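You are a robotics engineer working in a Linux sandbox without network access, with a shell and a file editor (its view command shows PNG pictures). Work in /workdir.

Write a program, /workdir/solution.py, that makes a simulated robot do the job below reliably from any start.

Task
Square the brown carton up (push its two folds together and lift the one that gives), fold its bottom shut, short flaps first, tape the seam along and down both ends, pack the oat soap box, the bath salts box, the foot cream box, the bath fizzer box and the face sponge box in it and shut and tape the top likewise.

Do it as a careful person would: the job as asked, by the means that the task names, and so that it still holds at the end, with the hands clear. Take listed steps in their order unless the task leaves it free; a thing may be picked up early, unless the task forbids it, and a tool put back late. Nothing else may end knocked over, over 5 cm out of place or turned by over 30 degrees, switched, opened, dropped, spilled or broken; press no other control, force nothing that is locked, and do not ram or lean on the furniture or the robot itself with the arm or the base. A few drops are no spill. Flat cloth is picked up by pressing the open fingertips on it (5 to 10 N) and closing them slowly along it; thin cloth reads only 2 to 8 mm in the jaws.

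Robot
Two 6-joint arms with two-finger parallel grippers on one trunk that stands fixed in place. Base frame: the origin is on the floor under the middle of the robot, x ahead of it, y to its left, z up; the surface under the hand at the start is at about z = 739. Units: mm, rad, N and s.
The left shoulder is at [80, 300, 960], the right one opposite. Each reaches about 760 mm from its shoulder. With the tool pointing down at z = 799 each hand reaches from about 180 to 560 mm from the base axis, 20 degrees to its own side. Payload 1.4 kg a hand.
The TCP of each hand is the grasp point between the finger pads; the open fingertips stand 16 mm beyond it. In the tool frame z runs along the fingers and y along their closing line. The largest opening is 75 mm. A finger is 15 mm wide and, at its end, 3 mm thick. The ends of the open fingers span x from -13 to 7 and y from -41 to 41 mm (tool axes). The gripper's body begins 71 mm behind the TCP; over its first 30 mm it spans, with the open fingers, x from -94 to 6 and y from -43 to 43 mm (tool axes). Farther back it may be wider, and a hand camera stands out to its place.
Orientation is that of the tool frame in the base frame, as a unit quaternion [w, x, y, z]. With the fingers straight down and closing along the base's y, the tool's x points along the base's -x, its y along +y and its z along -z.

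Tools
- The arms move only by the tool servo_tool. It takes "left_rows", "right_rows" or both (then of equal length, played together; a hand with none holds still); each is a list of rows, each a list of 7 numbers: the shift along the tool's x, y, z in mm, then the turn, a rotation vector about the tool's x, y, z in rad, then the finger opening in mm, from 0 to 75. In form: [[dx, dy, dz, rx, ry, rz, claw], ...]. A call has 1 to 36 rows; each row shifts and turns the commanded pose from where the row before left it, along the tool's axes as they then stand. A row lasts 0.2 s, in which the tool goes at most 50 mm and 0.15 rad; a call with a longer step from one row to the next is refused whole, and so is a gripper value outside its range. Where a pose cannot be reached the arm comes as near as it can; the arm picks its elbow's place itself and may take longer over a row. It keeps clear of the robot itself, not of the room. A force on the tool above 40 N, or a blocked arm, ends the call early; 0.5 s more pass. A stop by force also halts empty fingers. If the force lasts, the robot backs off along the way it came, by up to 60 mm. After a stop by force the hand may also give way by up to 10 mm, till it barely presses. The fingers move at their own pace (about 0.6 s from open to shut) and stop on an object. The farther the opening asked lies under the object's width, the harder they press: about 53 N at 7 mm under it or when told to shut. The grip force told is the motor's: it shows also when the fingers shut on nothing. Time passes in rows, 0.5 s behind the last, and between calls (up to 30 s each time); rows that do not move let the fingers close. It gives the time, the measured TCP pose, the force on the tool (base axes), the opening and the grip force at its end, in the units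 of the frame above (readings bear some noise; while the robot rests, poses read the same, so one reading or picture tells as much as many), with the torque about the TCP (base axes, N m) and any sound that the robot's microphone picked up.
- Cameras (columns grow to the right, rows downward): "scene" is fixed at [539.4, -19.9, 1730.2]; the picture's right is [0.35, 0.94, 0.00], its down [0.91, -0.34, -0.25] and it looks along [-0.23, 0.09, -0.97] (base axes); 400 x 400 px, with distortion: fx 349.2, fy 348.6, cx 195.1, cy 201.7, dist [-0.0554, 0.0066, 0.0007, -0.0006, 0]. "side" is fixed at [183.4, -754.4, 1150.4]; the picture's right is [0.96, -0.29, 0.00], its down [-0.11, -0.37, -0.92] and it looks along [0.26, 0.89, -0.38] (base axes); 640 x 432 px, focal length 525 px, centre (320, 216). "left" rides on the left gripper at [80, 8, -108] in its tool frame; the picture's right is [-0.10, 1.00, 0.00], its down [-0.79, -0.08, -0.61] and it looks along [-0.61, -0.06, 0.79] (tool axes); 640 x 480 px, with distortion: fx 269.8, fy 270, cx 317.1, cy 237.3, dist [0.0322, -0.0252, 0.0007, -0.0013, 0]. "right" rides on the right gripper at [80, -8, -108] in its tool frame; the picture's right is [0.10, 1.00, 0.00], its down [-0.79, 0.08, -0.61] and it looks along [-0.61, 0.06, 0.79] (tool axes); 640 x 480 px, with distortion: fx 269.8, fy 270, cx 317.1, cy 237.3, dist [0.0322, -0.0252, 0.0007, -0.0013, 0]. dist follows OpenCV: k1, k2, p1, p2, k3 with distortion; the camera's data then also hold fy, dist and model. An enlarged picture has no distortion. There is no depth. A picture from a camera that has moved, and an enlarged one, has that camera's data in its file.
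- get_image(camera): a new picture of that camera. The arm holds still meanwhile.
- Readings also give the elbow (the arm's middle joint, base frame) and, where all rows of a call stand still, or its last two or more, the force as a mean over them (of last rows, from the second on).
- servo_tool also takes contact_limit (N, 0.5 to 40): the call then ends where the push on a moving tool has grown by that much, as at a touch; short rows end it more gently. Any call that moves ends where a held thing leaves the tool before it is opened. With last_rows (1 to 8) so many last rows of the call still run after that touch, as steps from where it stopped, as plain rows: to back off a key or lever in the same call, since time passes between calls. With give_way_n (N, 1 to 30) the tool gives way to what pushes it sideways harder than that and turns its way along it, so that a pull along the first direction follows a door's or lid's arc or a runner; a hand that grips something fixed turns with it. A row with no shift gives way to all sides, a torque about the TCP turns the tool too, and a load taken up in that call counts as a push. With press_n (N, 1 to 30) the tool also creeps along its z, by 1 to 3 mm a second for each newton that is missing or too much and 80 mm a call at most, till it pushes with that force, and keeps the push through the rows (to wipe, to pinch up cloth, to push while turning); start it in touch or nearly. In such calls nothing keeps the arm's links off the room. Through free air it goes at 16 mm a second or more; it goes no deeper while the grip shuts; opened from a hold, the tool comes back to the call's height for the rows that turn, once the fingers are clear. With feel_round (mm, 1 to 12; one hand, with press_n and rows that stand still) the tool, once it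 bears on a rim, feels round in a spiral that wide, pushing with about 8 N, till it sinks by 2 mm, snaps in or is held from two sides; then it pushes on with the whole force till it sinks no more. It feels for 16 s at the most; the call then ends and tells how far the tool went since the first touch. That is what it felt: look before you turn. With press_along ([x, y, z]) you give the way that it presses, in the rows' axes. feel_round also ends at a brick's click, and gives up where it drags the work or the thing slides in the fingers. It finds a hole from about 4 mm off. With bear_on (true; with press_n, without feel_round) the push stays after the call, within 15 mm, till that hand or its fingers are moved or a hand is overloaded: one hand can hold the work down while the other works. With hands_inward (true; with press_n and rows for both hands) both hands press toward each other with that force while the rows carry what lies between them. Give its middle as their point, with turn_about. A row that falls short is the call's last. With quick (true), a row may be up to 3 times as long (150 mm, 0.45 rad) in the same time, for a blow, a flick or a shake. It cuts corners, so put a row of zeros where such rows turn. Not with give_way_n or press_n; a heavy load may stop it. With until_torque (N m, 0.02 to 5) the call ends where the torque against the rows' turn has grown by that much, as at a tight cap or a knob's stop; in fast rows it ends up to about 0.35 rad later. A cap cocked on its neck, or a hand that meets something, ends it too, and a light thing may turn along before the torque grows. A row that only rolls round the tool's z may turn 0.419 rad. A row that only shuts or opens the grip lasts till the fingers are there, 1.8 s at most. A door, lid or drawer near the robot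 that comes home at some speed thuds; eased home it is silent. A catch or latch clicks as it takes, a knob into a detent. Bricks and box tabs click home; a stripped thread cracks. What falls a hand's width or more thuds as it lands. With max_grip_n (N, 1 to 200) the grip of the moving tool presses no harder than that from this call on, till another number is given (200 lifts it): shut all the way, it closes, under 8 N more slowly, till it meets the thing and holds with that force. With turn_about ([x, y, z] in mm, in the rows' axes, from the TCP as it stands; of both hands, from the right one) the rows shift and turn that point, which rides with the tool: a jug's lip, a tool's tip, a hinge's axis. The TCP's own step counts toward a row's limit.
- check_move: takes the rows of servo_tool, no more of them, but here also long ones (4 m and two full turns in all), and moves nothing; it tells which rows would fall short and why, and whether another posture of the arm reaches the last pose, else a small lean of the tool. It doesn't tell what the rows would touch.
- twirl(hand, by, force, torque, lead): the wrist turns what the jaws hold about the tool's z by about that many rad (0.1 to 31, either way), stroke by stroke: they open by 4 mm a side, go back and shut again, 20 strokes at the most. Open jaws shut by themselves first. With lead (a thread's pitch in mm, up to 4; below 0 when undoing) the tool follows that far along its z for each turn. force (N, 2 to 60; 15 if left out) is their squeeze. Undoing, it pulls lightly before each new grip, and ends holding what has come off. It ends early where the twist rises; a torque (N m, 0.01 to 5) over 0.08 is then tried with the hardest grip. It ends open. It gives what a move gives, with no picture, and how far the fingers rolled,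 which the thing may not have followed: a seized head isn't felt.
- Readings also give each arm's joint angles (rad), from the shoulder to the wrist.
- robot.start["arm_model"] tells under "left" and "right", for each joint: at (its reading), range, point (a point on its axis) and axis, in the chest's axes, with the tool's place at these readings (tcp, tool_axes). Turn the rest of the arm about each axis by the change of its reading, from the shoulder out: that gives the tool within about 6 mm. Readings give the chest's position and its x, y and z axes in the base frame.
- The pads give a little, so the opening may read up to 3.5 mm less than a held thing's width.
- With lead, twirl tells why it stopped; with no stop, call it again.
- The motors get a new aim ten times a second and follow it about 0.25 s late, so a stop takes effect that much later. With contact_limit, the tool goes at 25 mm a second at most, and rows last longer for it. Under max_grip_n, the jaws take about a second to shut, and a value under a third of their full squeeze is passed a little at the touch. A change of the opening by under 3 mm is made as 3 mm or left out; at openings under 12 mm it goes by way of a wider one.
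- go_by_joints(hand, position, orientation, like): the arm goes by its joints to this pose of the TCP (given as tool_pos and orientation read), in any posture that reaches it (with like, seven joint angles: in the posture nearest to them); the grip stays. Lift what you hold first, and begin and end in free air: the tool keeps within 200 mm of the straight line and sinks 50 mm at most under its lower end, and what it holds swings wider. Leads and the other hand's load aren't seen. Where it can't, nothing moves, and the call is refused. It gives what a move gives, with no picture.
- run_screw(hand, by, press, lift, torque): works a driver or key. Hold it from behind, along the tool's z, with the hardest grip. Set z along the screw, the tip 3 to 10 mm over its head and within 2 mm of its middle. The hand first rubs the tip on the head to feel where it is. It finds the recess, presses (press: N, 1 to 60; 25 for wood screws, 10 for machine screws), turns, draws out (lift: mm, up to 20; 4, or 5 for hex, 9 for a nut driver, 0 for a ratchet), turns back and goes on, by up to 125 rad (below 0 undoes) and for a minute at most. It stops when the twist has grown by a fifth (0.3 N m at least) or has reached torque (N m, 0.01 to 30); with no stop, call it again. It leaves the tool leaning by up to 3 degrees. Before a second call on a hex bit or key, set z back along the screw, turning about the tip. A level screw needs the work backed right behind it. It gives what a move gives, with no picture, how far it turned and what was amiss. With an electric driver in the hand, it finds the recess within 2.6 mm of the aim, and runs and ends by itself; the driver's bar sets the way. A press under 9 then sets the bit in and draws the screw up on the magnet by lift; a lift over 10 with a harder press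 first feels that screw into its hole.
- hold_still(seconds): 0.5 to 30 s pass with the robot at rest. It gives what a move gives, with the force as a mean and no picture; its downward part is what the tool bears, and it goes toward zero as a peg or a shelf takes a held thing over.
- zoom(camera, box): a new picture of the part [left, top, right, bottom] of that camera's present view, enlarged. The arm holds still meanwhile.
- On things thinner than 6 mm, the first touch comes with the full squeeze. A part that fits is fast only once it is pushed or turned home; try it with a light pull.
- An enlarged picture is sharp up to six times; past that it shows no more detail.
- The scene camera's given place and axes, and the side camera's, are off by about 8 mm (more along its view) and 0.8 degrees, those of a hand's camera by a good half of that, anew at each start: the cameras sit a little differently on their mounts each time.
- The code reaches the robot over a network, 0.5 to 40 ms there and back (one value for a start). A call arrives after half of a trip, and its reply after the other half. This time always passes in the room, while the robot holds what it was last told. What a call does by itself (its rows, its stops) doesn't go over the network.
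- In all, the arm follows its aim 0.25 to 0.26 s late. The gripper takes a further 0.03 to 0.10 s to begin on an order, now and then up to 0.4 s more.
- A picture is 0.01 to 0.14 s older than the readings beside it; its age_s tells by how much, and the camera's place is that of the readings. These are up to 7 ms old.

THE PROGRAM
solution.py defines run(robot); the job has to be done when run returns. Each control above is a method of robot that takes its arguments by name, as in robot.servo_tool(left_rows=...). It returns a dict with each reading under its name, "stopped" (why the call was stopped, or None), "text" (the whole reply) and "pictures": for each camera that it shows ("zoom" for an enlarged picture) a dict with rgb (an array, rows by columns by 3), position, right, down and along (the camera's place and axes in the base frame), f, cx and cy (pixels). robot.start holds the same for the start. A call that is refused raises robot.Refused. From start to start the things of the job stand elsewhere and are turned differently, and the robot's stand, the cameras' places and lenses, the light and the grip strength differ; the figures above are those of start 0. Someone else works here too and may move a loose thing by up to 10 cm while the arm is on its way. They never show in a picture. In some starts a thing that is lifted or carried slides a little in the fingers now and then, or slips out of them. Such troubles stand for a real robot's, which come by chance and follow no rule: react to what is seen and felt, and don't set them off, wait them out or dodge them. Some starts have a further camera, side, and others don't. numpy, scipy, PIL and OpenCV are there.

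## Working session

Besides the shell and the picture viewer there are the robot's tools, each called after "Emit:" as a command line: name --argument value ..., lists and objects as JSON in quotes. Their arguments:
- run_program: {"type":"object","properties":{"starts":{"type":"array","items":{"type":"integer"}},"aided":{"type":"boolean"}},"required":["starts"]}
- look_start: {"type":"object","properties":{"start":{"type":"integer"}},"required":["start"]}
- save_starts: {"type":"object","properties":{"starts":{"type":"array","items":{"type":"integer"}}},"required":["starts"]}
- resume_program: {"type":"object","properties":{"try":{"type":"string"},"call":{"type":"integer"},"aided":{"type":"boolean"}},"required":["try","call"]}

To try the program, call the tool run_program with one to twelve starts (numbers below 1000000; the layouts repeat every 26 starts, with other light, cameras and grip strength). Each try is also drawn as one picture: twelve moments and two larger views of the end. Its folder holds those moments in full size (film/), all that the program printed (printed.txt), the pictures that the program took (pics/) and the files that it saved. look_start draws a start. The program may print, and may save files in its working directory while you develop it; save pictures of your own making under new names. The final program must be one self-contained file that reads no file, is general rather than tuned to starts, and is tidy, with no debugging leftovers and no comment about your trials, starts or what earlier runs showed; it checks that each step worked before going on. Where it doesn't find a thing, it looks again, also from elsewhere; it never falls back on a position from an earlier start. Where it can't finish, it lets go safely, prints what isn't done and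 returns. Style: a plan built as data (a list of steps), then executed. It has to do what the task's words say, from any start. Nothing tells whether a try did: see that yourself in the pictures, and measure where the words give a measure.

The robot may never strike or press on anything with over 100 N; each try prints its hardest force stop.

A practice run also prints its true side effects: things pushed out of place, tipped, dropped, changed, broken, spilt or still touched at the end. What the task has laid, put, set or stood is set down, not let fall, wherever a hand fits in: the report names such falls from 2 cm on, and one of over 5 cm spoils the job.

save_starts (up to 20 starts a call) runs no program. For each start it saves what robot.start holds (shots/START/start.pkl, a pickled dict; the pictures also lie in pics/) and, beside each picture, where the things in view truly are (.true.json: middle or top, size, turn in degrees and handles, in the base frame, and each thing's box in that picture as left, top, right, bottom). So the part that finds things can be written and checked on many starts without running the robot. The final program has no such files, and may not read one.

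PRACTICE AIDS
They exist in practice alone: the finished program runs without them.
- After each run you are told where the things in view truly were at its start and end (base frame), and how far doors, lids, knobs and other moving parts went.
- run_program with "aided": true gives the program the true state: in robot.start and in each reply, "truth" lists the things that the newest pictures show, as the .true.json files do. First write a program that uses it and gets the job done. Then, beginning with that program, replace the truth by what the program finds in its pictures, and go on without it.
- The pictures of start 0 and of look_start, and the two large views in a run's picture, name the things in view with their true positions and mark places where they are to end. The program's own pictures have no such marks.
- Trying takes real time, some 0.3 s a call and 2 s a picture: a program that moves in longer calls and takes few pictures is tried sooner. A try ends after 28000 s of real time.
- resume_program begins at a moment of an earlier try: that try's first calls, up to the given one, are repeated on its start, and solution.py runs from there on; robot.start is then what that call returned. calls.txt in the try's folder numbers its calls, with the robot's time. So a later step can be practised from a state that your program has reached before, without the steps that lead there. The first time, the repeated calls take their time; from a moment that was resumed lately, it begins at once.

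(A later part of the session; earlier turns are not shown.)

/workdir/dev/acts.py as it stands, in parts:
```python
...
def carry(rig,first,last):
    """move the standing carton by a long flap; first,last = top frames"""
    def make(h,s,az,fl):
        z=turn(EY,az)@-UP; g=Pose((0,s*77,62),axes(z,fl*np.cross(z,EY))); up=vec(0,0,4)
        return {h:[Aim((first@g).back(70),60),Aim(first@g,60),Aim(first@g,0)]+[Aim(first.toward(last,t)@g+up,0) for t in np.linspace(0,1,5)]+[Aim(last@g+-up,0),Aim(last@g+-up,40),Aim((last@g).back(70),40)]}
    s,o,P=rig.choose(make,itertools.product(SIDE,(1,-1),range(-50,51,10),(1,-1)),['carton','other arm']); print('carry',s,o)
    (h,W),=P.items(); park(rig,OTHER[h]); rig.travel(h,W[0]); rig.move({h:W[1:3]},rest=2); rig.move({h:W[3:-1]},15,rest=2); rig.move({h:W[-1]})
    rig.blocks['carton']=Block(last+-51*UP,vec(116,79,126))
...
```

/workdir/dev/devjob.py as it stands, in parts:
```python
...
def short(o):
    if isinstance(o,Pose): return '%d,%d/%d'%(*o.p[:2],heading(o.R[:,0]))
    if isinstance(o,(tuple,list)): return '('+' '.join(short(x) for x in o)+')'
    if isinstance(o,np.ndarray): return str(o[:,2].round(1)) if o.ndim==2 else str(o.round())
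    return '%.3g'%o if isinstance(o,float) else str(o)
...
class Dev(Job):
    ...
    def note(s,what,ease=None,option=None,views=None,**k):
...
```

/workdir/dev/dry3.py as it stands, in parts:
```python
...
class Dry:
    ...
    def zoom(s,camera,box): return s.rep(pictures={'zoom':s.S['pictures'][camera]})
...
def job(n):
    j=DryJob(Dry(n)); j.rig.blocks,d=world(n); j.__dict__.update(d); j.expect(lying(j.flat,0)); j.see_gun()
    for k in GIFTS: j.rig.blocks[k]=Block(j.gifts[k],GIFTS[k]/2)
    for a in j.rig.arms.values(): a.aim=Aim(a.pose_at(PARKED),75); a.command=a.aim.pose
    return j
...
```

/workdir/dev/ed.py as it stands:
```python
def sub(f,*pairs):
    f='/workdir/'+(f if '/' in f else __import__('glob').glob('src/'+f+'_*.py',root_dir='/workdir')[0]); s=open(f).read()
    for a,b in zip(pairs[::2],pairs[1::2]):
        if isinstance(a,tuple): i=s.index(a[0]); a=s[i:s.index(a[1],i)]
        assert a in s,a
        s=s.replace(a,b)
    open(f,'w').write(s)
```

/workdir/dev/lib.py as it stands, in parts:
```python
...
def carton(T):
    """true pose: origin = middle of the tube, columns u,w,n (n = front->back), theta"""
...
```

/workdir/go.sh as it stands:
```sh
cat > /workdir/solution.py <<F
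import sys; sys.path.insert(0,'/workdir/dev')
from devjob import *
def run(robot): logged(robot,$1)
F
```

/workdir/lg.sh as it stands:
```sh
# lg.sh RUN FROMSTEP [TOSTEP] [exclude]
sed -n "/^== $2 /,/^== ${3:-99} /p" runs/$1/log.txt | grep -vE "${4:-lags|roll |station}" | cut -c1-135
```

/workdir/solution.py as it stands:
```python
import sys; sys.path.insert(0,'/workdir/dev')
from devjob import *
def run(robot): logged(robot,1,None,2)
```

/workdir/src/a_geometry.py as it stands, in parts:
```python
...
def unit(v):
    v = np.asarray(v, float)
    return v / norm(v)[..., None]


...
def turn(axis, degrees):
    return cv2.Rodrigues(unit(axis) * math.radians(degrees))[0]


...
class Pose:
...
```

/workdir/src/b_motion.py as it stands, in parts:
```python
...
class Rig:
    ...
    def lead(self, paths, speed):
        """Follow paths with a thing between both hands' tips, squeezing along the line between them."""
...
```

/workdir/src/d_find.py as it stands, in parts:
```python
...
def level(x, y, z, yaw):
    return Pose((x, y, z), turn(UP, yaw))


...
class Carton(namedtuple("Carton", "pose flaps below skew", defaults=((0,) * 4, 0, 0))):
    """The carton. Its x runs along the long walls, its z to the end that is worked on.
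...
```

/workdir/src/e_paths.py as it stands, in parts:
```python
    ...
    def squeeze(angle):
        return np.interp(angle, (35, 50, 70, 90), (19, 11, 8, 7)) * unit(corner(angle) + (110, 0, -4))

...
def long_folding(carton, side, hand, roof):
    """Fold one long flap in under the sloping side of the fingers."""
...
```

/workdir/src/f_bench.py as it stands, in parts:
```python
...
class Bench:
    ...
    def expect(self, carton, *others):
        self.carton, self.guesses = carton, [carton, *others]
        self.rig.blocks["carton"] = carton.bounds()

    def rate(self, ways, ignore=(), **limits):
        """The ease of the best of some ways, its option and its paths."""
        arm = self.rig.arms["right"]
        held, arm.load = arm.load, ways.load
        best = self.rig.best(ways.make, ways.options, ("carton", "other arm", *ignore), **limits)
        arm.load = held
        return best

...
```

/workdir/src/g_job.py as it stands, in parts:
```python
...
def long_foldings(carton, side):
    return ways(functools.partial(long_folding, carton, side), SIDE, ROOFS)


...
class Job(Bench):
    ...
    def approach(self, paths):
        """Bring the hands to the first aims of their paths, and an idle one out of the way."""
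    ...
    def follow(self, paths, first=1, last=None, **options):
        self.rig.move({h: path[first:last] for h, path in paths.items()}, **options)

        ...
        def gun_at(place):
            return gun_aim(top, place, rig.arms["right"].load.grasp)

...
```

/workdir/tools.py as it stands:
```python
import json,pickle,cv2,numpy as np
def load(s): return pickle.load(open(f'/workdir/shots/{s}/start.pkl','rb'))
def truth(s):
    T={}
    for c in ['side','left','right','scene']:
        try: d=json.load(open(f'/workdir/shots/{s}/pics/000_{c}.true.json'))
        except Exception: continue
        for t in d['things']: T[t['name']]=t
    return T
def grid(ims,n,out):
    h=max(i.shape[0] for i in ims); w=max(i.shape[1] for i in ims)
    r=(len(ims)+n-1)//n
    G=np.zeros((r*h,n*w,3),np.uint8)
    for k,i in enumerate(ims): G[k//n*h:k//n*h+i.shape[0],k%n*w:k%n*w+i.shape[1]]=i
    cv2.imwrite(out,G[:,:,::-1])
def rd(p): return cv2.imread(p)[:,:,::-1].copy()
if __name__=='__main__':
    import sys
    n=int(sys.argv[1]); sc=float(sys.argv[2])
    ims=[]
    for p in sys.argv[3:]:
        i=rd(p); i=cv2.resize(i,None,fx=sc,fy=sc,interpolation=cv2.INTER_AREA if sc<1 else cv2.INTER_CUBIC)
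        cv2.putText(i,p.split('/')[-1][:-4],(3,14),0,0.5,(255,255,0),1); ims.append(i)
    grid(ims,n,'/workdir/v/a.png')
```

Emit:
resume_program --try "078_start1" --call 42 --aided true

```text
start 1: the program ran to its end; ended at 709 s after 298 calls; force stops 0; side effects: none; picture: runs/080_start1/film.png
truly, at the start (base frame, mm): brown carton middle [496.0, -67.0, 732.0], turned -114.0 degrees; oat soap box middle [653.0, 165.0, 753.0], turned 71.0 degrees; brown carton inside top [456.0, -48.0, 808.0], turned -114.0 degrees; bath salts box middle [568.0, 193.0, 756.0], turned 76.0 degrees; foot cream box middle [640.0, 273.0, 753.0], turned -15.0 degrees; bath fizzer box middle [707.0, 336.0, 757.0], turned -21.0 degrees; face sponge box middle [621.0, 360.0, 752.0], turned -12.0 degrees; brown carton back bottom flap middle [354.0, -167.0, 741.0], turned to 0.0 degrees (shut 90.0, open 0.0); brown carton right bottom flap middle [343.0, -201.0, 734.0], turned to -0.0 degrees (shut 90.0, open 0.0); brown carton front bottom flap middle [415.0, -30.0, 732.0], turned to 0.0 degrees (shut 90.0, open 0.0); brown carton back wall middle [435.0, -203.0, 741.0], turned to 178.0 degrees (shut 90.0, open 0.0); brown carton left bottom flap middle [433.0, 0.0, 738.0], turned to 0.0 degrees (shut 90.0, open 0.0); brown carton right wall middle [421.0, -236.0, 734.0], turned to 2.0 degrees (shut 90.0, open 0.0); brown carton left wall middle [511.0, -35.0, 738.0], turned to 2.0 degrees (shut 90.0, open 0.0); brown carton back top flap middle [516.0, -240.0, 741.0], turned to 0.0 degrees (shut 90.0, open 0.0); brown carton right top flap middle [498.0, -270.0, 734.0], turned to -0.0 degrees (shut 90.0, open 0.0)
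truly, at the end (base frame, mm): brown carton middle [346.0, -57.0, 856.0], turned -85.0 degrees; oat soap box middle [653.0, 165.0, 753.0], turned 71.0 degrees; brown carton inside top [423.0, -51.0, 901.0], turned -85.0 degrees; bath salts box middle [568.0, 193.0, 756.0], turned 76.0 degrees; foot cream box middle [640.0, 273.0, 753.0], turned -15.0 degrees; bath fizzer box middle [707.0, 336.0, 757.0], turned -21.0 degrees; face sponge box middle [621.0, 360.0, 752.0], turned -12.0 degrees; brown carton right bottom flap middle [430.0, -127.0, 903.0], turned to 89.9 degrees (shut 90.0, open 0.0); brown carton left bottom flap middle [416.0, 20.0, 903.0], turned to 89.9 degrees (shut 90.0, open 0.0); brown carton right wall middle [432.0, -165.0, 856.0], turned to 88.2 degrees (shut 90.0, open 0.0); brown carton left wall middle [414.0, 58.0, 856.0], turned to 88.2 degrees (shut 90.0, open 0.0); brown carton front bottom flap middle [384.0, -54.0, 907.0], turned to 90.2 degrees (shut 90.0, open 0.0); brown carton back bottom flap middle [462.0, -53.0, 908.0], turned to 89.4 degrees (shut 90.0, open 0.0); brown carton right top flap middle [432.0, -165.0, 772.0], turned to 0.0 degrees (shut 90.0, open 0.0); brown carton back wall middle [500.0, -50.0, 856.0], turned to 91.8 degrees (shut 90.0, open 0.0); brown carton left top flap middle [414.0, 58.0, 772.0], turned to -0.3 degrees (shut 90.0, open 0.0)
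truly, parts that move: brown carton back bottom flap turns from 90 (shut) to 0 (open) degrees: 0 at the start, -11.4 to 89.5 on the way, 89.4 at the end; brown carton right bottom flap turns from 90 (shut) to 0 (open) degrees: -0 at the start, -0 to 146 on the way, 89.9 at the end; brown carton front bottom flap turns from 90 (shut) to 0 (open) degrees: 0 at the start, -1.5 to 90.4 on the way, 90.2 at the end; brown carton back wall turns from 90 (shut) to 0 (open) degrees: 178 at the start, 45 to 178 on the way, 91.8 at the end; brown carton left bottom flap turns from 90 (shut) to 0 (open) degrees: 0 at the start, 0 to 143.4 on the way, 89.9 at the end; brown carton right wall turns from 90 (shut) to 0 (open) degrees: 2 at the start, 2 to 135 on the way, 88.2 at the end; brown carton left wall turns from 90 (shut) to 0 (open) degrees: 2 at the start, 2 to 135 on the way, 88.2 at the end; brown carton back top flap turns from 90 (shut) to 0 (open) degrees: 0 at the start, -2.4 to 1.4 on the way, 1 at the end
[7] the carton has not rolled over
[7] the carton has not rolled over
[7] STOPPED
last step 7
```

```bash
cd /workdir && sh lg.sh 080_start1 1 99 "lags|station|load|slide|saw tape" | cut -c1-120; grep -n "def rollings" -A4 old/src7/*.py | head; grep -n "def roll_over\|def turn_over" -A16 old/src7/*.py | cut -d- -f3- | head -40
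```

```text
== 1 push the carton's folds (96 s, #1)
  squaring 0.25 (30 0.4 -20) 
  shut  ([ 4. -5.  1.] [10.  3. -0.] 364 12.6) 
#6 shut L e[ -8 -12   3] F[ 7 15  2] w0 R e[0 4 2] F[ -6 -13   2] w13 c[ 458 -152  737] az68 w0 th2.0 
   saw carton 470,-134 az67 sk51.1 f-2,3,0,0 q61,39,34,37,34,30 | err 1,-2,-3 a-0.4 sk50.7 f0,1,0,0
== 2 square the carton up (135 s, #18)
  squaring 0.24 (36 0.4 0) 
#22 square L e[-14 -11   6] F[2 3 3] w0 R e[-3 12  2] F[-1 -1  1] w43 c[486 -76 809] az68 w0 th101.6 
#27 over L e[-1  0 -3] F[0 0 0] w0 R e[-4 -2 -2] F[-2 -3  9] w43 c[525  -2 786] az70 w0 th135.0 ft1
   saw carton 515,-42 az70 sk-0.2 f2,0,0,-3 q51,31,31,29,39,28 | err 6,4,-3 a0.6 sk-2.3 f0,1,0,0
== 3 stand it with its (182 s, #36)
  standing the carton up 0.29 (left 48 1) 
   saw carton 423,4 az114 sk-0.9 f1,0,0,0 q60,21 | err 2,-1,1 a0.2 sk-0.8 f0,0,0,-1
== 4 fold the short bottom (241 s, #48)
  the short flaps 0.22 ((0 0) (40 0)) 
#51 in L e[-3  1  3] F[ 1 -3  6] w0 R e[  6 -12  -5] F[-3  3  3] w0 c[416  -6 856] az108 w-90 th92.2 kb-2 fb-2 lb143 rb1
   saw carton 417,-5 az107 sk-1.4 f86,-2,90,-1 q62 | err 2,0,1 a0.2 sk-1.7 f86,-2,88,-2
== 5 fold the long bottom (285 s, #61)
   saw carton 477,-45 az140 sk3.1 f83,-2,89,-1 q68 | err 1,0,1 a-0.3 sk2.6 f86,-2,88,-2
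  a long flap 0.55 (left ([ 0.5  0.7 -0.5] 61)) 
#81 long L e[ 1 -2  4] F[-2  2 -1] w0 c[476 -46 856] az140 w-89 th88.2 kb-2 fb59 lb89 rb88 ft2
   saw carton 477,-45 az140 sk2.0 f85,46,90,-1 q68 | err 1,0,1 a-0.2 sk2.0 f88,46,88,-2
  a long flap 0.36 (left ([-0.  -0.7 -0.7] 58)) 
#92 long L e[3 0 3] F[-1  1  0] w0 c[450 -87 856] az137 w-89 th88.3 kb43 fb46 lb88 rb88 kt-2
   saw carton 449,-88 az137 sk1.7 f85,46,90,30 q69 | err 1,0,1 a-0.6 sk1.7 f88,46,88,29
== 6 tape the bottom seam (390 s, #101)
   saw carton 463,-89 az135 sk1.7 f84,46,89,29 q62 | err 1,0,1 a0.2 sk1.8 f88,46,88,29
  steadying the carton 0.25 ([-0.5  0.5 -0.7] 90) 
  moving the tape gun 0.46 (543,-441/40 0 1) 
  grip  ([-0. -0. -1.] 21.9 59.6) 
  grip  ([-0.  1. -1.] 21.9 59.2) 
  holding the flaps 0.29 (35) 
#141 held L e[ 4 10 -4] F[ 1  0 16] w50 R e[ 1  0 -2] F[ 1  0 -4] w22 c[459 -92 856] az135 w-89 th88.2 kb86 fb90 lb90 rb
  roll  (-119,2,-59 -119,3,-48R -119,2,-26R -118,0,-5R -130,-5,1 -134,-3,-1) 
  roll  (-102,1,13R -88,1,13 -70,1,13R -49,1,13R -30,1,13R -10,1,13R -1,-3,17 -6,-2,26) 
  roll  (-17,3,12R -7,1,12R 22,1,12R 46,0,11RR 65,1,10R 83,0,10R 103,0,10R 101,-2,15 104,-2,26) 
  roll  (126,-4,6 127,-5,4 128,-11,3 129,-17,2 138,6,-73 138,7,-69) 
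  roll  (118,9,-7R 119,4,-22R 119,2,-41R 120,-1,-59 128,-6,-61 136,-1,-59) 
  >> heard: snap
  cut  (snap) 
#199 cut L e[ 6  4 -6] F[ 0  0 14] w0 R e[2 2 0] F[ 1 -1 -5] w22 c[475 -81 856] az149 w-89 th88.2 kb90 fb90 lb90 rb90
   saw carton 477,-79 az151 sk2.1 f89,90,90,89 q57,57 | err 4,-1,1 a0.7 sk1.8 f90,90,90,90
== 7 turn the carton over (574 s, #217)
   saw carton 424,-84 az121 sk-1.3 f3,-2,0,-1 q62 | err 1,-2,1 a-0.2 sk-1.8 f0,-99,-99,0
   saw carton 395,-84 az94 sk-2.4 f-1,-1,1,-2 q63 | err 0,-1,1 a-0.7 sk-1.8 f0,-99,0,0
  turning the carton over 0.36 (10 55) 
  turning the carton over 0.28 (25 55) 
   saw carton 386,-75 az94 sk-1.3 f2,-1,0,-2 q29,50 | err -76,1,1 a0.6 sk-1.8 f0,-99,0,2
turn the carton over: the carton has not rolled over
  tips [  96.5  -33.7 -178.8] [-143.6   -9.1 -191.6] [559, 360]
#257 L e[-1  2 -1] F[0 0 1] w75 R e[2 0 2] F[1 0 0] w75 c[462 -77 856] az93 w-89 th88.2 kb89 fb90 lb90 rb90 ft2
   saw carton 461,-77 az94 sk-2.2 f0,-2,1,0 q63 | err -1,-1,1 a0.5 sk-1.8 f0,-99,0,2
   saw carton 389,-59 az94 sk-1.2 f-2,-1,0,-3 q60 | err 0,0,1 a0.6 sk-1.8 f0,-99,-99,1
  turning the carton over 0.38 (10 55) 
  turning the carton over 0.37 (25 55) 
   saw carton 425,-53 az94 sk-1.5 f-1,-2,1,-5 q29,63 | err 2,0,1 a-0.1 sk-1.8 f0,-99,0,-99
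turn the carton over: the carton has not rolled over
  tips [ 162.3  -10.1 -210.1] [-138.9  -52.4 -190.6] [559, 360]
#293 L e[ 1  2 -1] F[ 2 -1  1] w74 R e[ 2 -1  1] F[ 0  0 -1] w75 c[423 -53 856] az94 w-89 th88.2 kb89 fb90 lb90 rb90
STOPPED
old/src7/f_job.py:436:    def rollings(self, carton):
old/src7/f_job.py-437-        """The fingertips lift it by points low on the near side, between which it swings."""
old/src7/f_job.py-438-        R = carton.pose.R
old/src7/f_job.py-439-        point = np.cross(UP, R[:, 0]) @ R * (0, 55, 36) - 22 * UP @ R
old/src7/f_job.py-440-        return self.slidings(carton.bounds(), [at.pose for at in self.rolled(carton)], point, EX, 8)
old/src7/f_job.py:445:    def roll_over(self):
        self.bring(self.rollings, lambda carton: [at.bounds() for at in self.rolled(carton)[::6]])
        paths = {h: self.choose("turning the carton over", way)[h] for h, way in zip(SIDE, self.rollings(self.carton))}
        self.approach(paths)
        self.follow(paths, 1, 6, speed=10)  # DEV
        self.note("rolling", snap=self.carton.pose.p)  # DEV
        self.follow(paths, 6, speed=10)
        self.expect(self.rolled(self.carton)[-1])
        self.see_carton()

    # ------------------------------------------------------------ packing

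    @staticmethod
    def placings(carton, name, hand):
        return ways(functools.partial(placing, carton, GIFTS[name].size / 2, SLOTS[name], hand),
                    (0, -8), (12, 5, 0), (0, 180), (20, 0))
```

```bash
cd /workdir && python3 - <<'F'
import sys; sys.path.insert(0,'/workdir/dev')
from ed import sub
sub('g','''            self.follow({**left, **right}, speed=10)
''','''            for k in range(1, 11):  # DEV
                self.follow({**left, **right}, k, k + 1, speed=10)  # DEV
                self.note("rolling", snap=None)  # DEV
''')
F
grep -n "hold_still" runs/080_start1/calls.txt | awk '{printf "%s:%s ",$1,$2}' | sed 's/[0-9]*:\([0-9]*:\)/\1/g'; sh go.sh "7,8,1"
```

```text
1:1.0 42:94.7 43:95.7 60:134.7 71:167.4 78:182.3 90:240.6 95:272.4 103:285.2 125:348.8 136:379.7 143:389.9 160:426.4 259:573.8 
```

Emit:
resume_program --try "080_start1" --call 259 --aided true

```text
start 1: the program ran to its end; ended at 709 s after 104 calls; force stops 0; side effects: none; picture: runs/081_start1/film.png
truly, at the start (base frame, mm): brown carton middle [496.0, -67.0, 732.0], turned -114.0 degrees; oat soap box middle [653.0, 165.0, 753.0], turned 71.0 degrees; brown carton inside top [456.0, -48.0, 808.0], turned -114.0 degrees; bath salts box middle [568.0, 193.0, 756.0], turned 76.0 degrees; foot cream box middle [640.0, 273.0, 753.0], turned -15.0 degrees; bath fizzer box middle [707.0, 336.0, 757.0], turned -21.0 degrees; face sponge box middle [621.0, 360.0, 752.0], turned -12.0 degrees; brown carton back bottom flap middle [354.0, -167.0, 741.0], turned to 0.0 degrees (shut 90.0, open 0.0); brown carton right bottom flap middle [343.0, -201.0, 734.0], turned to -0.0 degrees (shut 90.0, open 0.0); brown carton front bottom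 flap middle [415.0, -30.0, 732.0], turned to 0.0 degrees (shut 90.0, open 0.0); brown carton back wall middle [435.0, -203.0, 741.0], turned to 178.0 degrees (shut 90.0, open 0.0); brown carton left bottom flap middle [433.0, 0.0, 738.0], turned to 0.0 degrees (shut 90.0, open 0.0); brown carton right wall middle [421.0, -236.0, 734.0], turned to 2.0 degrees (shut 90.0, open 0.0); brown carton left wall middle [511.0, -35.0, 738.0], turned to 2.0 degrees (shut 90.0, open 0.0); brown carton back top flap middle [516.0, -240.0, 741.0], turned to 0.0 degrees (shut 90.0, open 0.0); brown carton right top flap middle [498.0, -270.0, 734.0], turned to -0.0 degrees (shut 90.0, open 0.0)
truly, at the end (base frame, mm): brown carton middle [632.0, -64.0, 782.0], turned -91.0 degrees; oat soap box middle [653.0, 165.0, 753.0], turned 71.0 degrees; brown carton inside top [555.0, -62.0, 739.0], turned -91.0 degrees; bath salts box middle [568.0, 193.0, 756.0], turned 76.0 degrees; foot cream box middle [640.0, 273.0, 753.0], turned -15.0 degrees; bath fizzer box middle [707.0, 336.0, 757.0], turned -21.0 degrees; face sponge box middle [621.0, 360.0, 752.0], turned -12.0 degrees; brown carton right top flap middle [553.0, -177.0, 868.0], turned to 0.0 degrees (shut 90.0, open 0.0); brown carton back top flap middle [480.0, -65.0, 873.0], turned to 1.2 degrees (shut 90.0, open 0.0); brown carton left top flap middle [558.0, 47.0, 868.0], turned to -0.0 degrees (shut 90.0, open 0.0); brown carton right wall middle [552.0, -177.0, 783.0], turned to 88.2 degrees (shut 90.0, open 0.0); brown carton back wall middle [478.0, -65.0, 784.0], turned to 91.8 degrees (shut 90.0, open 0.0); red tape gun middle [400.0, -499.0, 770.0], turned 39.0 degrees; brown carton left wall middle [557.0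, 47.0, 783.0], turned to 88.2 degrees (shut 90.0, open 0.0); tape tray middle [401.0, -458.0, 736.0], turned -105.0 degrees; brown carton right bottom flap middle [552.0, -138.0, 736.0], turned to 89.8 degrees (shut 90.0, open 0.0)
truly, parts that move: brown carton back bottom flap turns from 90 (shut) to 0 (open) degrees: 0 at the start, -11.4 to 89.5 on the way, 89.4 at the end; brown carton right bottom flap turns from 90 (shut) to 0 (open) degrees: -0 at the start, -0 to 146 on the way, 89.8 at the end; brown carton front bottom flap turns from 90 (shut) to 0 (open) degrees: 0 at the start, -1.5 to 90.4 on the way, 90.1 at the end; brown carton back wall turns from 90 (shut) to 0 (open) degrees: 178 at the start, 45 to 178 on the way, 91.8 at the end; brown carton left bottom flap turns from 90 (shut) to 0 (open) degrees: 0 at the start, 0 to 143.4 on the way, 89.8 at the end; brown carton right wall turns from 90 (shut) to 0 (open) degrees: 2 at the start, 2 to 135 on the way, 88.2 at the end; brown carton left wall turns from 90 (shut) to 0 (open) degrees: 2 at the start, 2 to 135 on the way, 88.2 at the end; brown carton back top flap turns from 90 (shut) to 0 (open) degrees: 0 at the start, -2.4 to 1.5 on the way, 1.2 at the end
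last step 7
```

```bash
cd /workdir && grep rolling runs/081_start1/log.txt | cut -c13-108; python3 - <<'F'
import cv2,glob,numpy as np
f=sorted(glob.glob('/workdir/runs/081_start1/pics/*scene.png'))[1:9]
cv2.imwrite('/workdir/v/a.png',np.vstack([np.hstack([cv2.resize(cv2.imread(p)[70:290,110:330],None,fx=1.2,fy=1.2) for p in f[k:k+4]]) for k in (0,4)]))
F
```

```text
L e[1 1 2] F[0 0 2] w0 R e[2 0 2] F[ 1 -1  1] w0 c[397 -82 856] az93 w-89 th88.2 kb89 fb90 lb90 
L e[ 4 -6 10] F[-2  8  2] w0 R e[-1  3  5] F[ 0 -8 -2] w0 c[398 -86 856] az93 w-89 th88.2 kb89 f
L e[ 3 -5  5] F[-1  7 -1] w0 R e[-6  4  0] F[ 0 -7 -1] w0 c[422 -86 870] az89 w-81 th88.2 kb89 f
L e[ 3 -5  6] F[-1  7 -1] w0 R e[-5  5  2] F[-1 -6  1] w0 c[461 -81 880] az91 w-66 th88.2 kb89 f
L e[ 2 -5  5] F[-1  6  0] w0 R e[-4  6  5] F[-2 -5  0] w0 c[500 -78 878] az91 w-50 th88.2 kb89 f
L e[ 1 -6  4] F[ 2  6 -1] w0 R e[-3  6  5] F[-2 -5  1] w0 c[537 -74 867] az93 w-34 th88.2 kb89 f
L e[ 2 -6  6] F[-3  7 -1] w0 R e[-6  7  0] F[-2 -6 -1] w0 c[556 -70 839] az91 w-6 th88.2 kb89 fb
L e[ 2 -6  7] F[-2  6  0] w0 R e[-5  7  1] F[-3 -6  0] w0 c[589 -67 816] az92 w0 th88.2 kb89 fb9
L e[ 0 -3 -1] F[ 4 -1  0] w0 R e[1 4 2] F[1 0 0] w0 c[586 -71 808] az92 w0 th88.2 kb89 fb90 lb90
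L e[ 0  1 -5] F[0 1 0] w0 R e[ 0  1 -4] F[-1  1  0] w0 c[586 -71 808] az92 w0 th88.2 fb90 lb90 r
L e[1 1 2] F[0 0 2] w0 R e[3 0 2] F[0 0 1] w0 c[439 -71 809] az92 w0 th88.2 kb89 lb90 rb90 kt1
L e[ 1 -4  8] F[-2  7  2] w0 R e[-2  7  6] F[-2 -7  1] w0 c[440 -71 809] az91 w0 th88.2 lb90 rb9
L e[-1 -4  1] F[ 0  6 -1] w0 R e[-6  7 -1] F[ 0 -6  0] w0 c[457 -71 816] az91 w9 th88.2 lb90 rb9
L e[ 1 -4  5] F[-2  6  0] w0 R e[-5  7  2] F[-2 -6 -1] w0 c[481 -69 825] az91 w25 th88.2 lb90 rb
L e[ 2 -4  4] F[0 5 0] w0 R e[-5  8  3] F[-1 -6  0] w0 c[505 -67 826] az91 w38 th88.2 lb90 rb90 
L e[ 1 -4  4] F[-2  7  0] w0 R e[-3  8  4] F[-1 -7  0] w0 c[509 -65 805] az90 w86 th88.2 kb89 lb
L e[ 0 -5  3] F[-4  7  0] w0 R e[-5  9  3] F[-1 -6  0] w0 c[527 -64 799] az88 w80 th88.2 kb89 lb
L e[-1 -4  4] F[-2  6  0] w0 R e[-4 10  3] F[-2 -7  0] w0 c[555 -63 788] az88 w87 th88.2 lb90 rb
L e[ 0  1 -2] F[ 1  1 -1] w0 R e[0 2 1] F[-4  0  1] w0 c[555 -65 783] az88 w89 th88.2 lb90 rb90 
L e[-1  0 -5] F[ 0  1 -1] w0 R e[ 0  1 -4] F[ 1  0 -1] w0 c[555 -65 783] az88 w89 th88.2 lb90 rb
```

View /workdir/v/a.png

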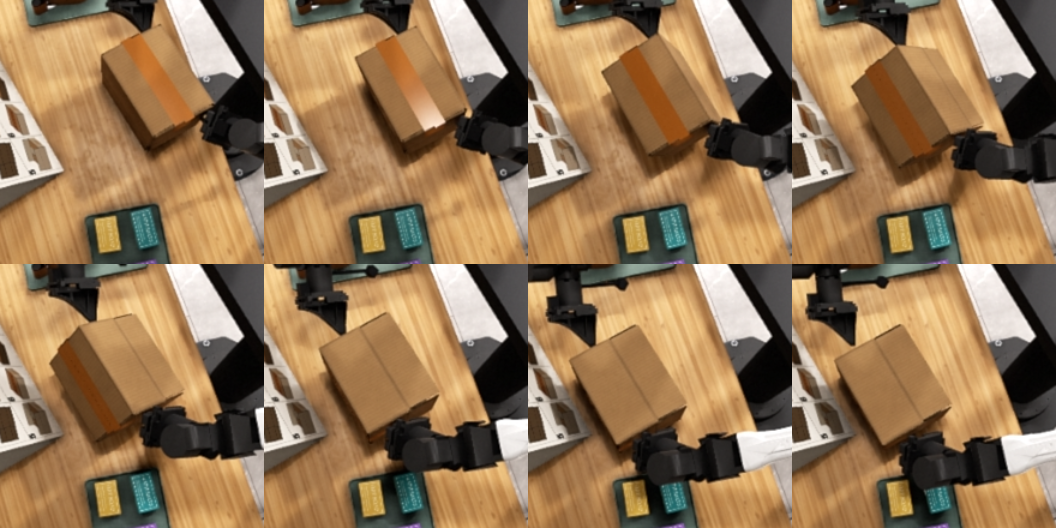

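```bash
cd /workdir && python3 - <<'F'
import sys; sys.path.insert(0,'/workdir/dev')
from ed import sub
sub('g',('            self.approach({**left, **right})','            self.expect(last, first)'),'''            self.carry({**left, **right}, [last])
''',('        self.approach(paths)\n        self.guesses += states','        self.expect(states[-1])'),'''        self.carry(paths, states[:0:-4])
''','    def slide(self','''    def carry(self, paths, states):
        """Lead the carton between two fingertips; on the way it may come to be in any of some states."""
        self.approach(paths)
        self.guesses += states
        self.follow(paths, 1, 2, speed=12)
        self.rig.lead({h: path[2:-2] for h, path in paths.items()}, 12)
        self.note("lags", option=self.rig.lags[4 - len(paths["left"]):])  # DEV
        self.follow(paths, -2, speed=12)

    def slide(self''',
'''                self.follow(paths, 1, -1, speed=10)
''','''                for k in range(1, 8):  # DEV
                    self.follow(paths, k, k + 1, speed=10)  # DEV
                    self.note("long", snap=self.carton.top.p)  # DEV
''')
F
sh go.sh "5,6,1"
```

```text
(no output)
```

Emit:
resume_program --try "080_start1" --call 103 --aided true

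```text
start 1: the program ran to its end; ended at 398 s after 81 calls; force stops 0; side effects: none; picture: runs/082_start1/film.png
truly, at the start (base frame, mm): brown carton middle [496.0, -67.0, 732.0], turned -114.0 degrees; oat soap box middle [653.0, 165.0, 753.0], turned 71.0 degrees; brown carton inside top [456.0, -48.0, 808.0], turned -114.0 degrees; bath salts box middle [568.0, 193.0, 756.0], turned 76.0 degrees; foot cream box middle [640.0, 273.0, 753.0], turned -15.0 degrees; bath fizzer box middle [707.0, 336.0, 757.0], turned -21.0 degrees; face sponge box middle [621.0, 360.0, 752.0], turned -12.0 degrees; brown carton back bottom flap middle [354.0, -167.0, 741.0], turned to 0.0 degrees (shut 90.0, open 0.0); brown carton right bottom flap middle [343.0, -201.0, 734.0], turned to -0.0 degrees (shut 90.0, open 0.0); brown carton front bottom flap middle [415.0, -30.0, 732.0], turned to 0.0 degrees (shut 90.0, open 0.0); brown carton back wall middle [435.0, -203.0, 741.0], turned to 178.0 degrees (shut 90.0, open 0.0); brown carton left bottom flap middle [433.0, 0.0, 738.0], turned to 0.0 degrees (shut 90.0, open 0.0); brown carton right wall middle [421.0, -236.0, 734.0], turned to 2.0 degrees (shut 90.0, open 0.0); brown carton left wall middle [511.0, -35.0, 738.0], turned to 2.0 degrees (shut 90.0, open 0.0); brown carton back top flap middle [516.0, -240.0, 741.0], turned to 0.0 degrees (shut 90.0, open 0.0); brown carton right top flap middle [498.0, -270.0, 734.0], turned to -0.0 degrees (shut 90.0, open 0.0)
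truly, at the end (base frame, mm): brown carton middle [392.0, -149.0, 856.0], turned -40.0 degrees; oat soap box middle [653.0, 165.0, 753.0], turned 71.0 degrees; brown carton inside top [441.0, -90.0, 901.0], turned -40.0 degrees; bath salts box middle [568.0, 193.0, 756.0], turned 76.0 degrees; foot cream box middle [640.0, 273.0, 753.0], turned -15.0 degrees; bath fizzer box middle [707.0, 336.0, 757.0], turned -21.0 degrees; face sponge box middle [621.0, 360.0, 752.0], turned -12.0 degrees; brown carton front bottom flap middle [410.0, -127.0, 933.0], turned to 48.1 degrees (shut 90.0, open 0.0); brown carton left bottom flap middle [386.0, -45.0, 904.0], turned to 88.5 degrees (shut 90.0, open 0.0); brown carton left wall middle [358.0, -20.0, 856.0], turned to 88.0 degrees (shut 90.0, open 0.0); brown carton right bottom flap middle [501.0, -138.0, 904.0], turned to 88.5 degrees (shut 90.0, open 0.0); brown carton back bottom flap middle [482.0, -50.0, 940.0], turned to 30.8 degrees (shut 90.0, open 0.0); brown carton right wall middle [529.0, -164.0, 856.0], turned to 88.0 degrees (shut 90.0, open 0.0); brown carton front top flap middle [393.0, -148.0, 768.0], turned to 1.9 degrees (shut 90.0, open 0.0); brown carton left top flap middle [358.0, -20.0, 772.0], turned to 0.0 degrees (shut 90.0, open 0.0); brown carton back wall middle [495.0, -35.0, 856.0], turned to 92.0 degrees (shut 90.0, open 0.0)
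truly, parts that move: brown carton back bottom flap turns from 90 (shut) to 0 (open) degrees: 0 at the start, -11.4 to 62.8 on the way, 30.8 at the end; brown carton right bottom flap turns from 90 (shut) to 0 (open) degrees: -0 at the start, -0 to 146 on the way, 88.5 at the end; brown carton front bottom flap turns from 90 (shut) to 0 (open) degrees: 0 at the start, -1.5 to 90.3 on the way, 48.1 at the end; brown carton back wall turns from 90 (shut) to 0 (open) degrees: 178 at the start, 45 to 178 on the way, 92 at the end; brown carton left bottom flap turns from 90 (shut) to 0 (open) degrees: 0 at the start, 0 to 143.4 on the way, 88.5 at the end; brown carton right wall turns from 90 (shut) to 0 (open) degrees: 2 at the start, 2 to 135 on the way, 88 at the end; brown carton left wall turns from 90 (shut) to 0 (open) degrees: 2 at the start, 2 to 135 on the way, 88 at the end; brown carton back top flap turns from 90 (shut) to 0 (open) degrees: 0 at the start, -4.6 to 1.5 on the way, -1 at the end
last step 5
```

```bash
cd /workdir && grep " long " runs/082_start1/log.txt | cut -c9-100; python3 - <<'F'
import cv2,glob,numpy as np
f=sorted(glob.glob('/workdir/runs/082_start1/pics/*zoom.png'))[-9:-3]
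cv2.imwrite('/workdir/v/a.png',np.vstack([np.hstack([cv2.resize(cv2.imread(p),(360,300)) for p in f[k:k+3]]) for k in (0,3)]))
F
```

```text
d the long bottom (286 s, #1)
 flap 0.55 (left ([ 0.5  0.7 -0.5] 61)) 
 L e[0 0 3] F[ 1 -1  0] w0 c[476 -45 856] az140 w-89 th87.4 kb-2 fb-1 lb86 rb88
 L e[ 3  5 -1] F[-2 -2 11] w0 c[478 -43 856] az141 w-89 th87.8 kb-2 fb11 lb86 rb88 ft-2
 L e[2 2 8] F[-1  0 11] w0 c[480 -42 856] az140 w-89 th88.2 kb-2 fb24 lb87 rb88 ft-3
 L e[ 10  14 -17] F[ 1 -2  6] w0 c[478 -45 856] az139 w-89 th88.5 kb-2 fb76 lb89 rb88
 L e[  4  14 -18] F[ 1 -1 12] w0 c[477 -43 856] az139 w-89 th87.4 kb-2 fb90 lb90 rb90
 L e[-3  7 -7] F[-1  2 14] w0 c[475 -44 856] az139 w-89 th87.4 kb-2 fb90 lb90 rb90 ft2
 L e[ 2 -1  3] F[2 0 1] w0 c[475 -45 856] az140 w-89 th87.5 kb-2 fb60 lb89 rb88 ft2
 L e[ 2 -1  3] F[2 0 1] w0 c[475 -45 856] az140 w-89 th87.5 kb-2 fb60 lb89 rb88 ft2
 flap 0.37 (left ([-0.  -0.7 -0.7] 58)) 
 L e[0 0 2] F[0 1 0] w0 c[475 -45 856] az140 w-89 th87.4 kb-2 fb48 lb89 rb88
 L e[-7 -5 -2] F[0 2 8] w0 c[473 -48 856] az140 w-89 th87.4 kb11 fb48 lb89 rb88 kt-2
 L e[-6 -6  6] F[1 1 9] w0 c[473 -48 856] az140 w-89 th87.4 kb27 fb48 lb89 rb88 kt-3
 L e[-18  -4 -22] F[1 1 8] w0 c[451 -70 856] az139 w-89 th88.3 kb56 fb48 lb88 rb88
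 L e[-15   3 -17] F[ 2  3 11] w0 c[448 -73 856] az138 w-89 th88.3 kb58 fb51 lb88 rb88 kt-4
 L e[ -8  13 -11] F[-1  5 16] w0 c[447 -74 856] az138 w-89 th88.4 kb63 fb58 lb88 rb89 kt-5
 L e[3 1 2] F[0 1 1] w0 c[445 -89 856] az138 w-89 th88.0 kb43 fb48 lb88 rb88 kt-1
 L e[3 1 2] F[0 1 1] w0 c[445 -89 856] az138 w-89 th88.0 kb43 fb48 lb88 rb88 kt-1
```

View /workdir/v/a.png

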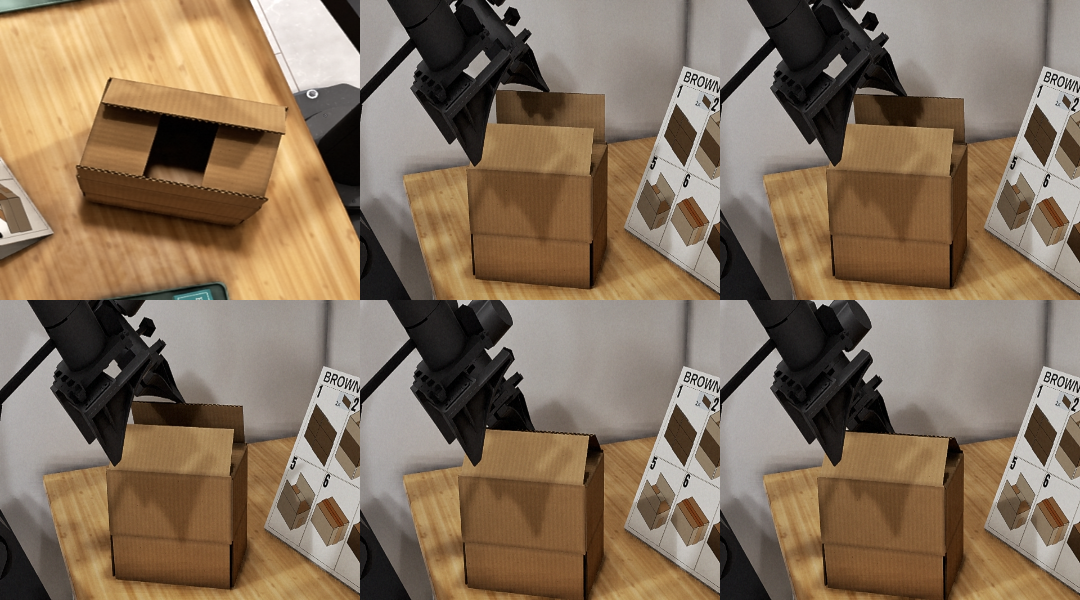

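```bash
cd /workdir && python3 - <<'F'
import sys; sys.path.insert(0,'/workdir/dev')
from ed import sub
sub('g',('                for k in range(1, 8):','                self.note("long", snap=None)'),'                self.follow(paths, 1, -1, speed=10)\n',
'long_folding, carton, side), SIDE, ROOFS)','long_folding, carton, side), SIDE, (0, 65, -65, 85, -85), ROOFS)')
sub('e',('def long_folding','    def aim(angle, force)'),'''def long_folding(carton, side, hand, along, roof):
    """Fold one long flap in under the sloping side of the fingers, which keep clear of the other."""
    R, slope = roof
    hinge = carton.top @ level(along, 77 * side, 0, 90 * side)
    other = carton.top @ Pose((0, -77 * side, 0), turn(EX, -side * carton.flaps[2 + side])) @ Pose(37 * UP)
    near = [Block(other, vec(110, 2, 38)), Block(carton.pose, vec(114, 79, 47))]

''','near if angle < 80 else ())','near if angle < 80 else near[:1])')
F
cat > dev/g5.py <<'F'
import sys; sys.path.insert(0,'/workdir/dev')
from dry3 import *
j=job(4)
for x,y,a in ((475,-45,140),(480,-100,135),(450,-160,131),(500,20,150),(480,40,159),(440,-60,120)):
    c=Carton(level(x,y,j.height+126,a),(90,46,90,0))
    print(x,y,a,*[short(j.rate(long_foldings(k,-1),['table'],enough=.35)[:2]) for k in (c,c._replace(pose=c.pose+-75*UP,below=90))])
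F
python3 dev/g5.py
```

```text
475 -45 140 (0.366 (left 65 ([ 0.5 -0.7 -0.5] 56.8))) (0.366 (left 65 ([ 0.5 -0.7 -0.5] 56.8)))
480 -100 135 (0.366 (left 65 ([ 0.5 -0.7 -0.5] 56.8))) (0.366 (left 65 ([ 0.5 -0.7 -0.5] 56.8)))
450 -160 131 (0.366 (left 65 ([ 0.5 -0.7 -0.5] 56.8))) (0.366 (left 65 ([ 0.5 -0.7 -0.5] 56.8)))
500 20 150 (0.366 (left 65 ([ 0.5 -0.7 -0.5] 56.8))) (0.366 (left 65 ([ 0.5 -0.7 -0.5] 56.8)))
480 40 159 (0.366 (left 65 ([ 0.5 -0.7 -0.5] 56.8))) (0.366 (left 65 ([ 0.5 -0.7 -0.5] 56.8)))
440 -60 120 (0.366 (left 65 ([ 0.5 -0.7 -0.5] 56.8))) (0.366 (left 65 ([ 0.5 -0.7 -0.5] 56.8)))
```

```bash
cd /workdir && python3 - <<'F'
import sys; sys.path.insert(0,'/workdir/dev')
from ed import sub
sub('g','(0, 65, -65, 85, -85)','(0, 80, -80, 60, -60)','gun_at((134, 24, 56))','gun_at((150, 24, 56))','((first + 10 * off, 0), (first, 1)','((first + (24, 10, 0) * off, 0), (first, 1)')
sub('e','(55, 10), (70, 13), (88, 14)','(55, 7), (70, 9), (88, 13)','Stroke((126, -9, 56)','Stroke((126, -12, 56)',
'np.interp(angle, (35, 50, 70, 90), (19, 11, 8, 7)) * unit(','np.interp(angle, (30, 50, 70, 90), (first, 8, 5.5, 4.5)) * unit(',
'squeeze(start) * (1 if carton.is_flat else 0.4)','squeeze(start)','    down = -4 * UP * carton.is_flat\n','',
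'90 - carton.skew\n\n    def aim(s','90 - carton.skew\n    first, down = (19, -4 * UP) if carton.is_flat else (5, ZERO)\n\n    def aim(s')
F
sh go.sh "0,None,3"
```

```text
(no output)
```

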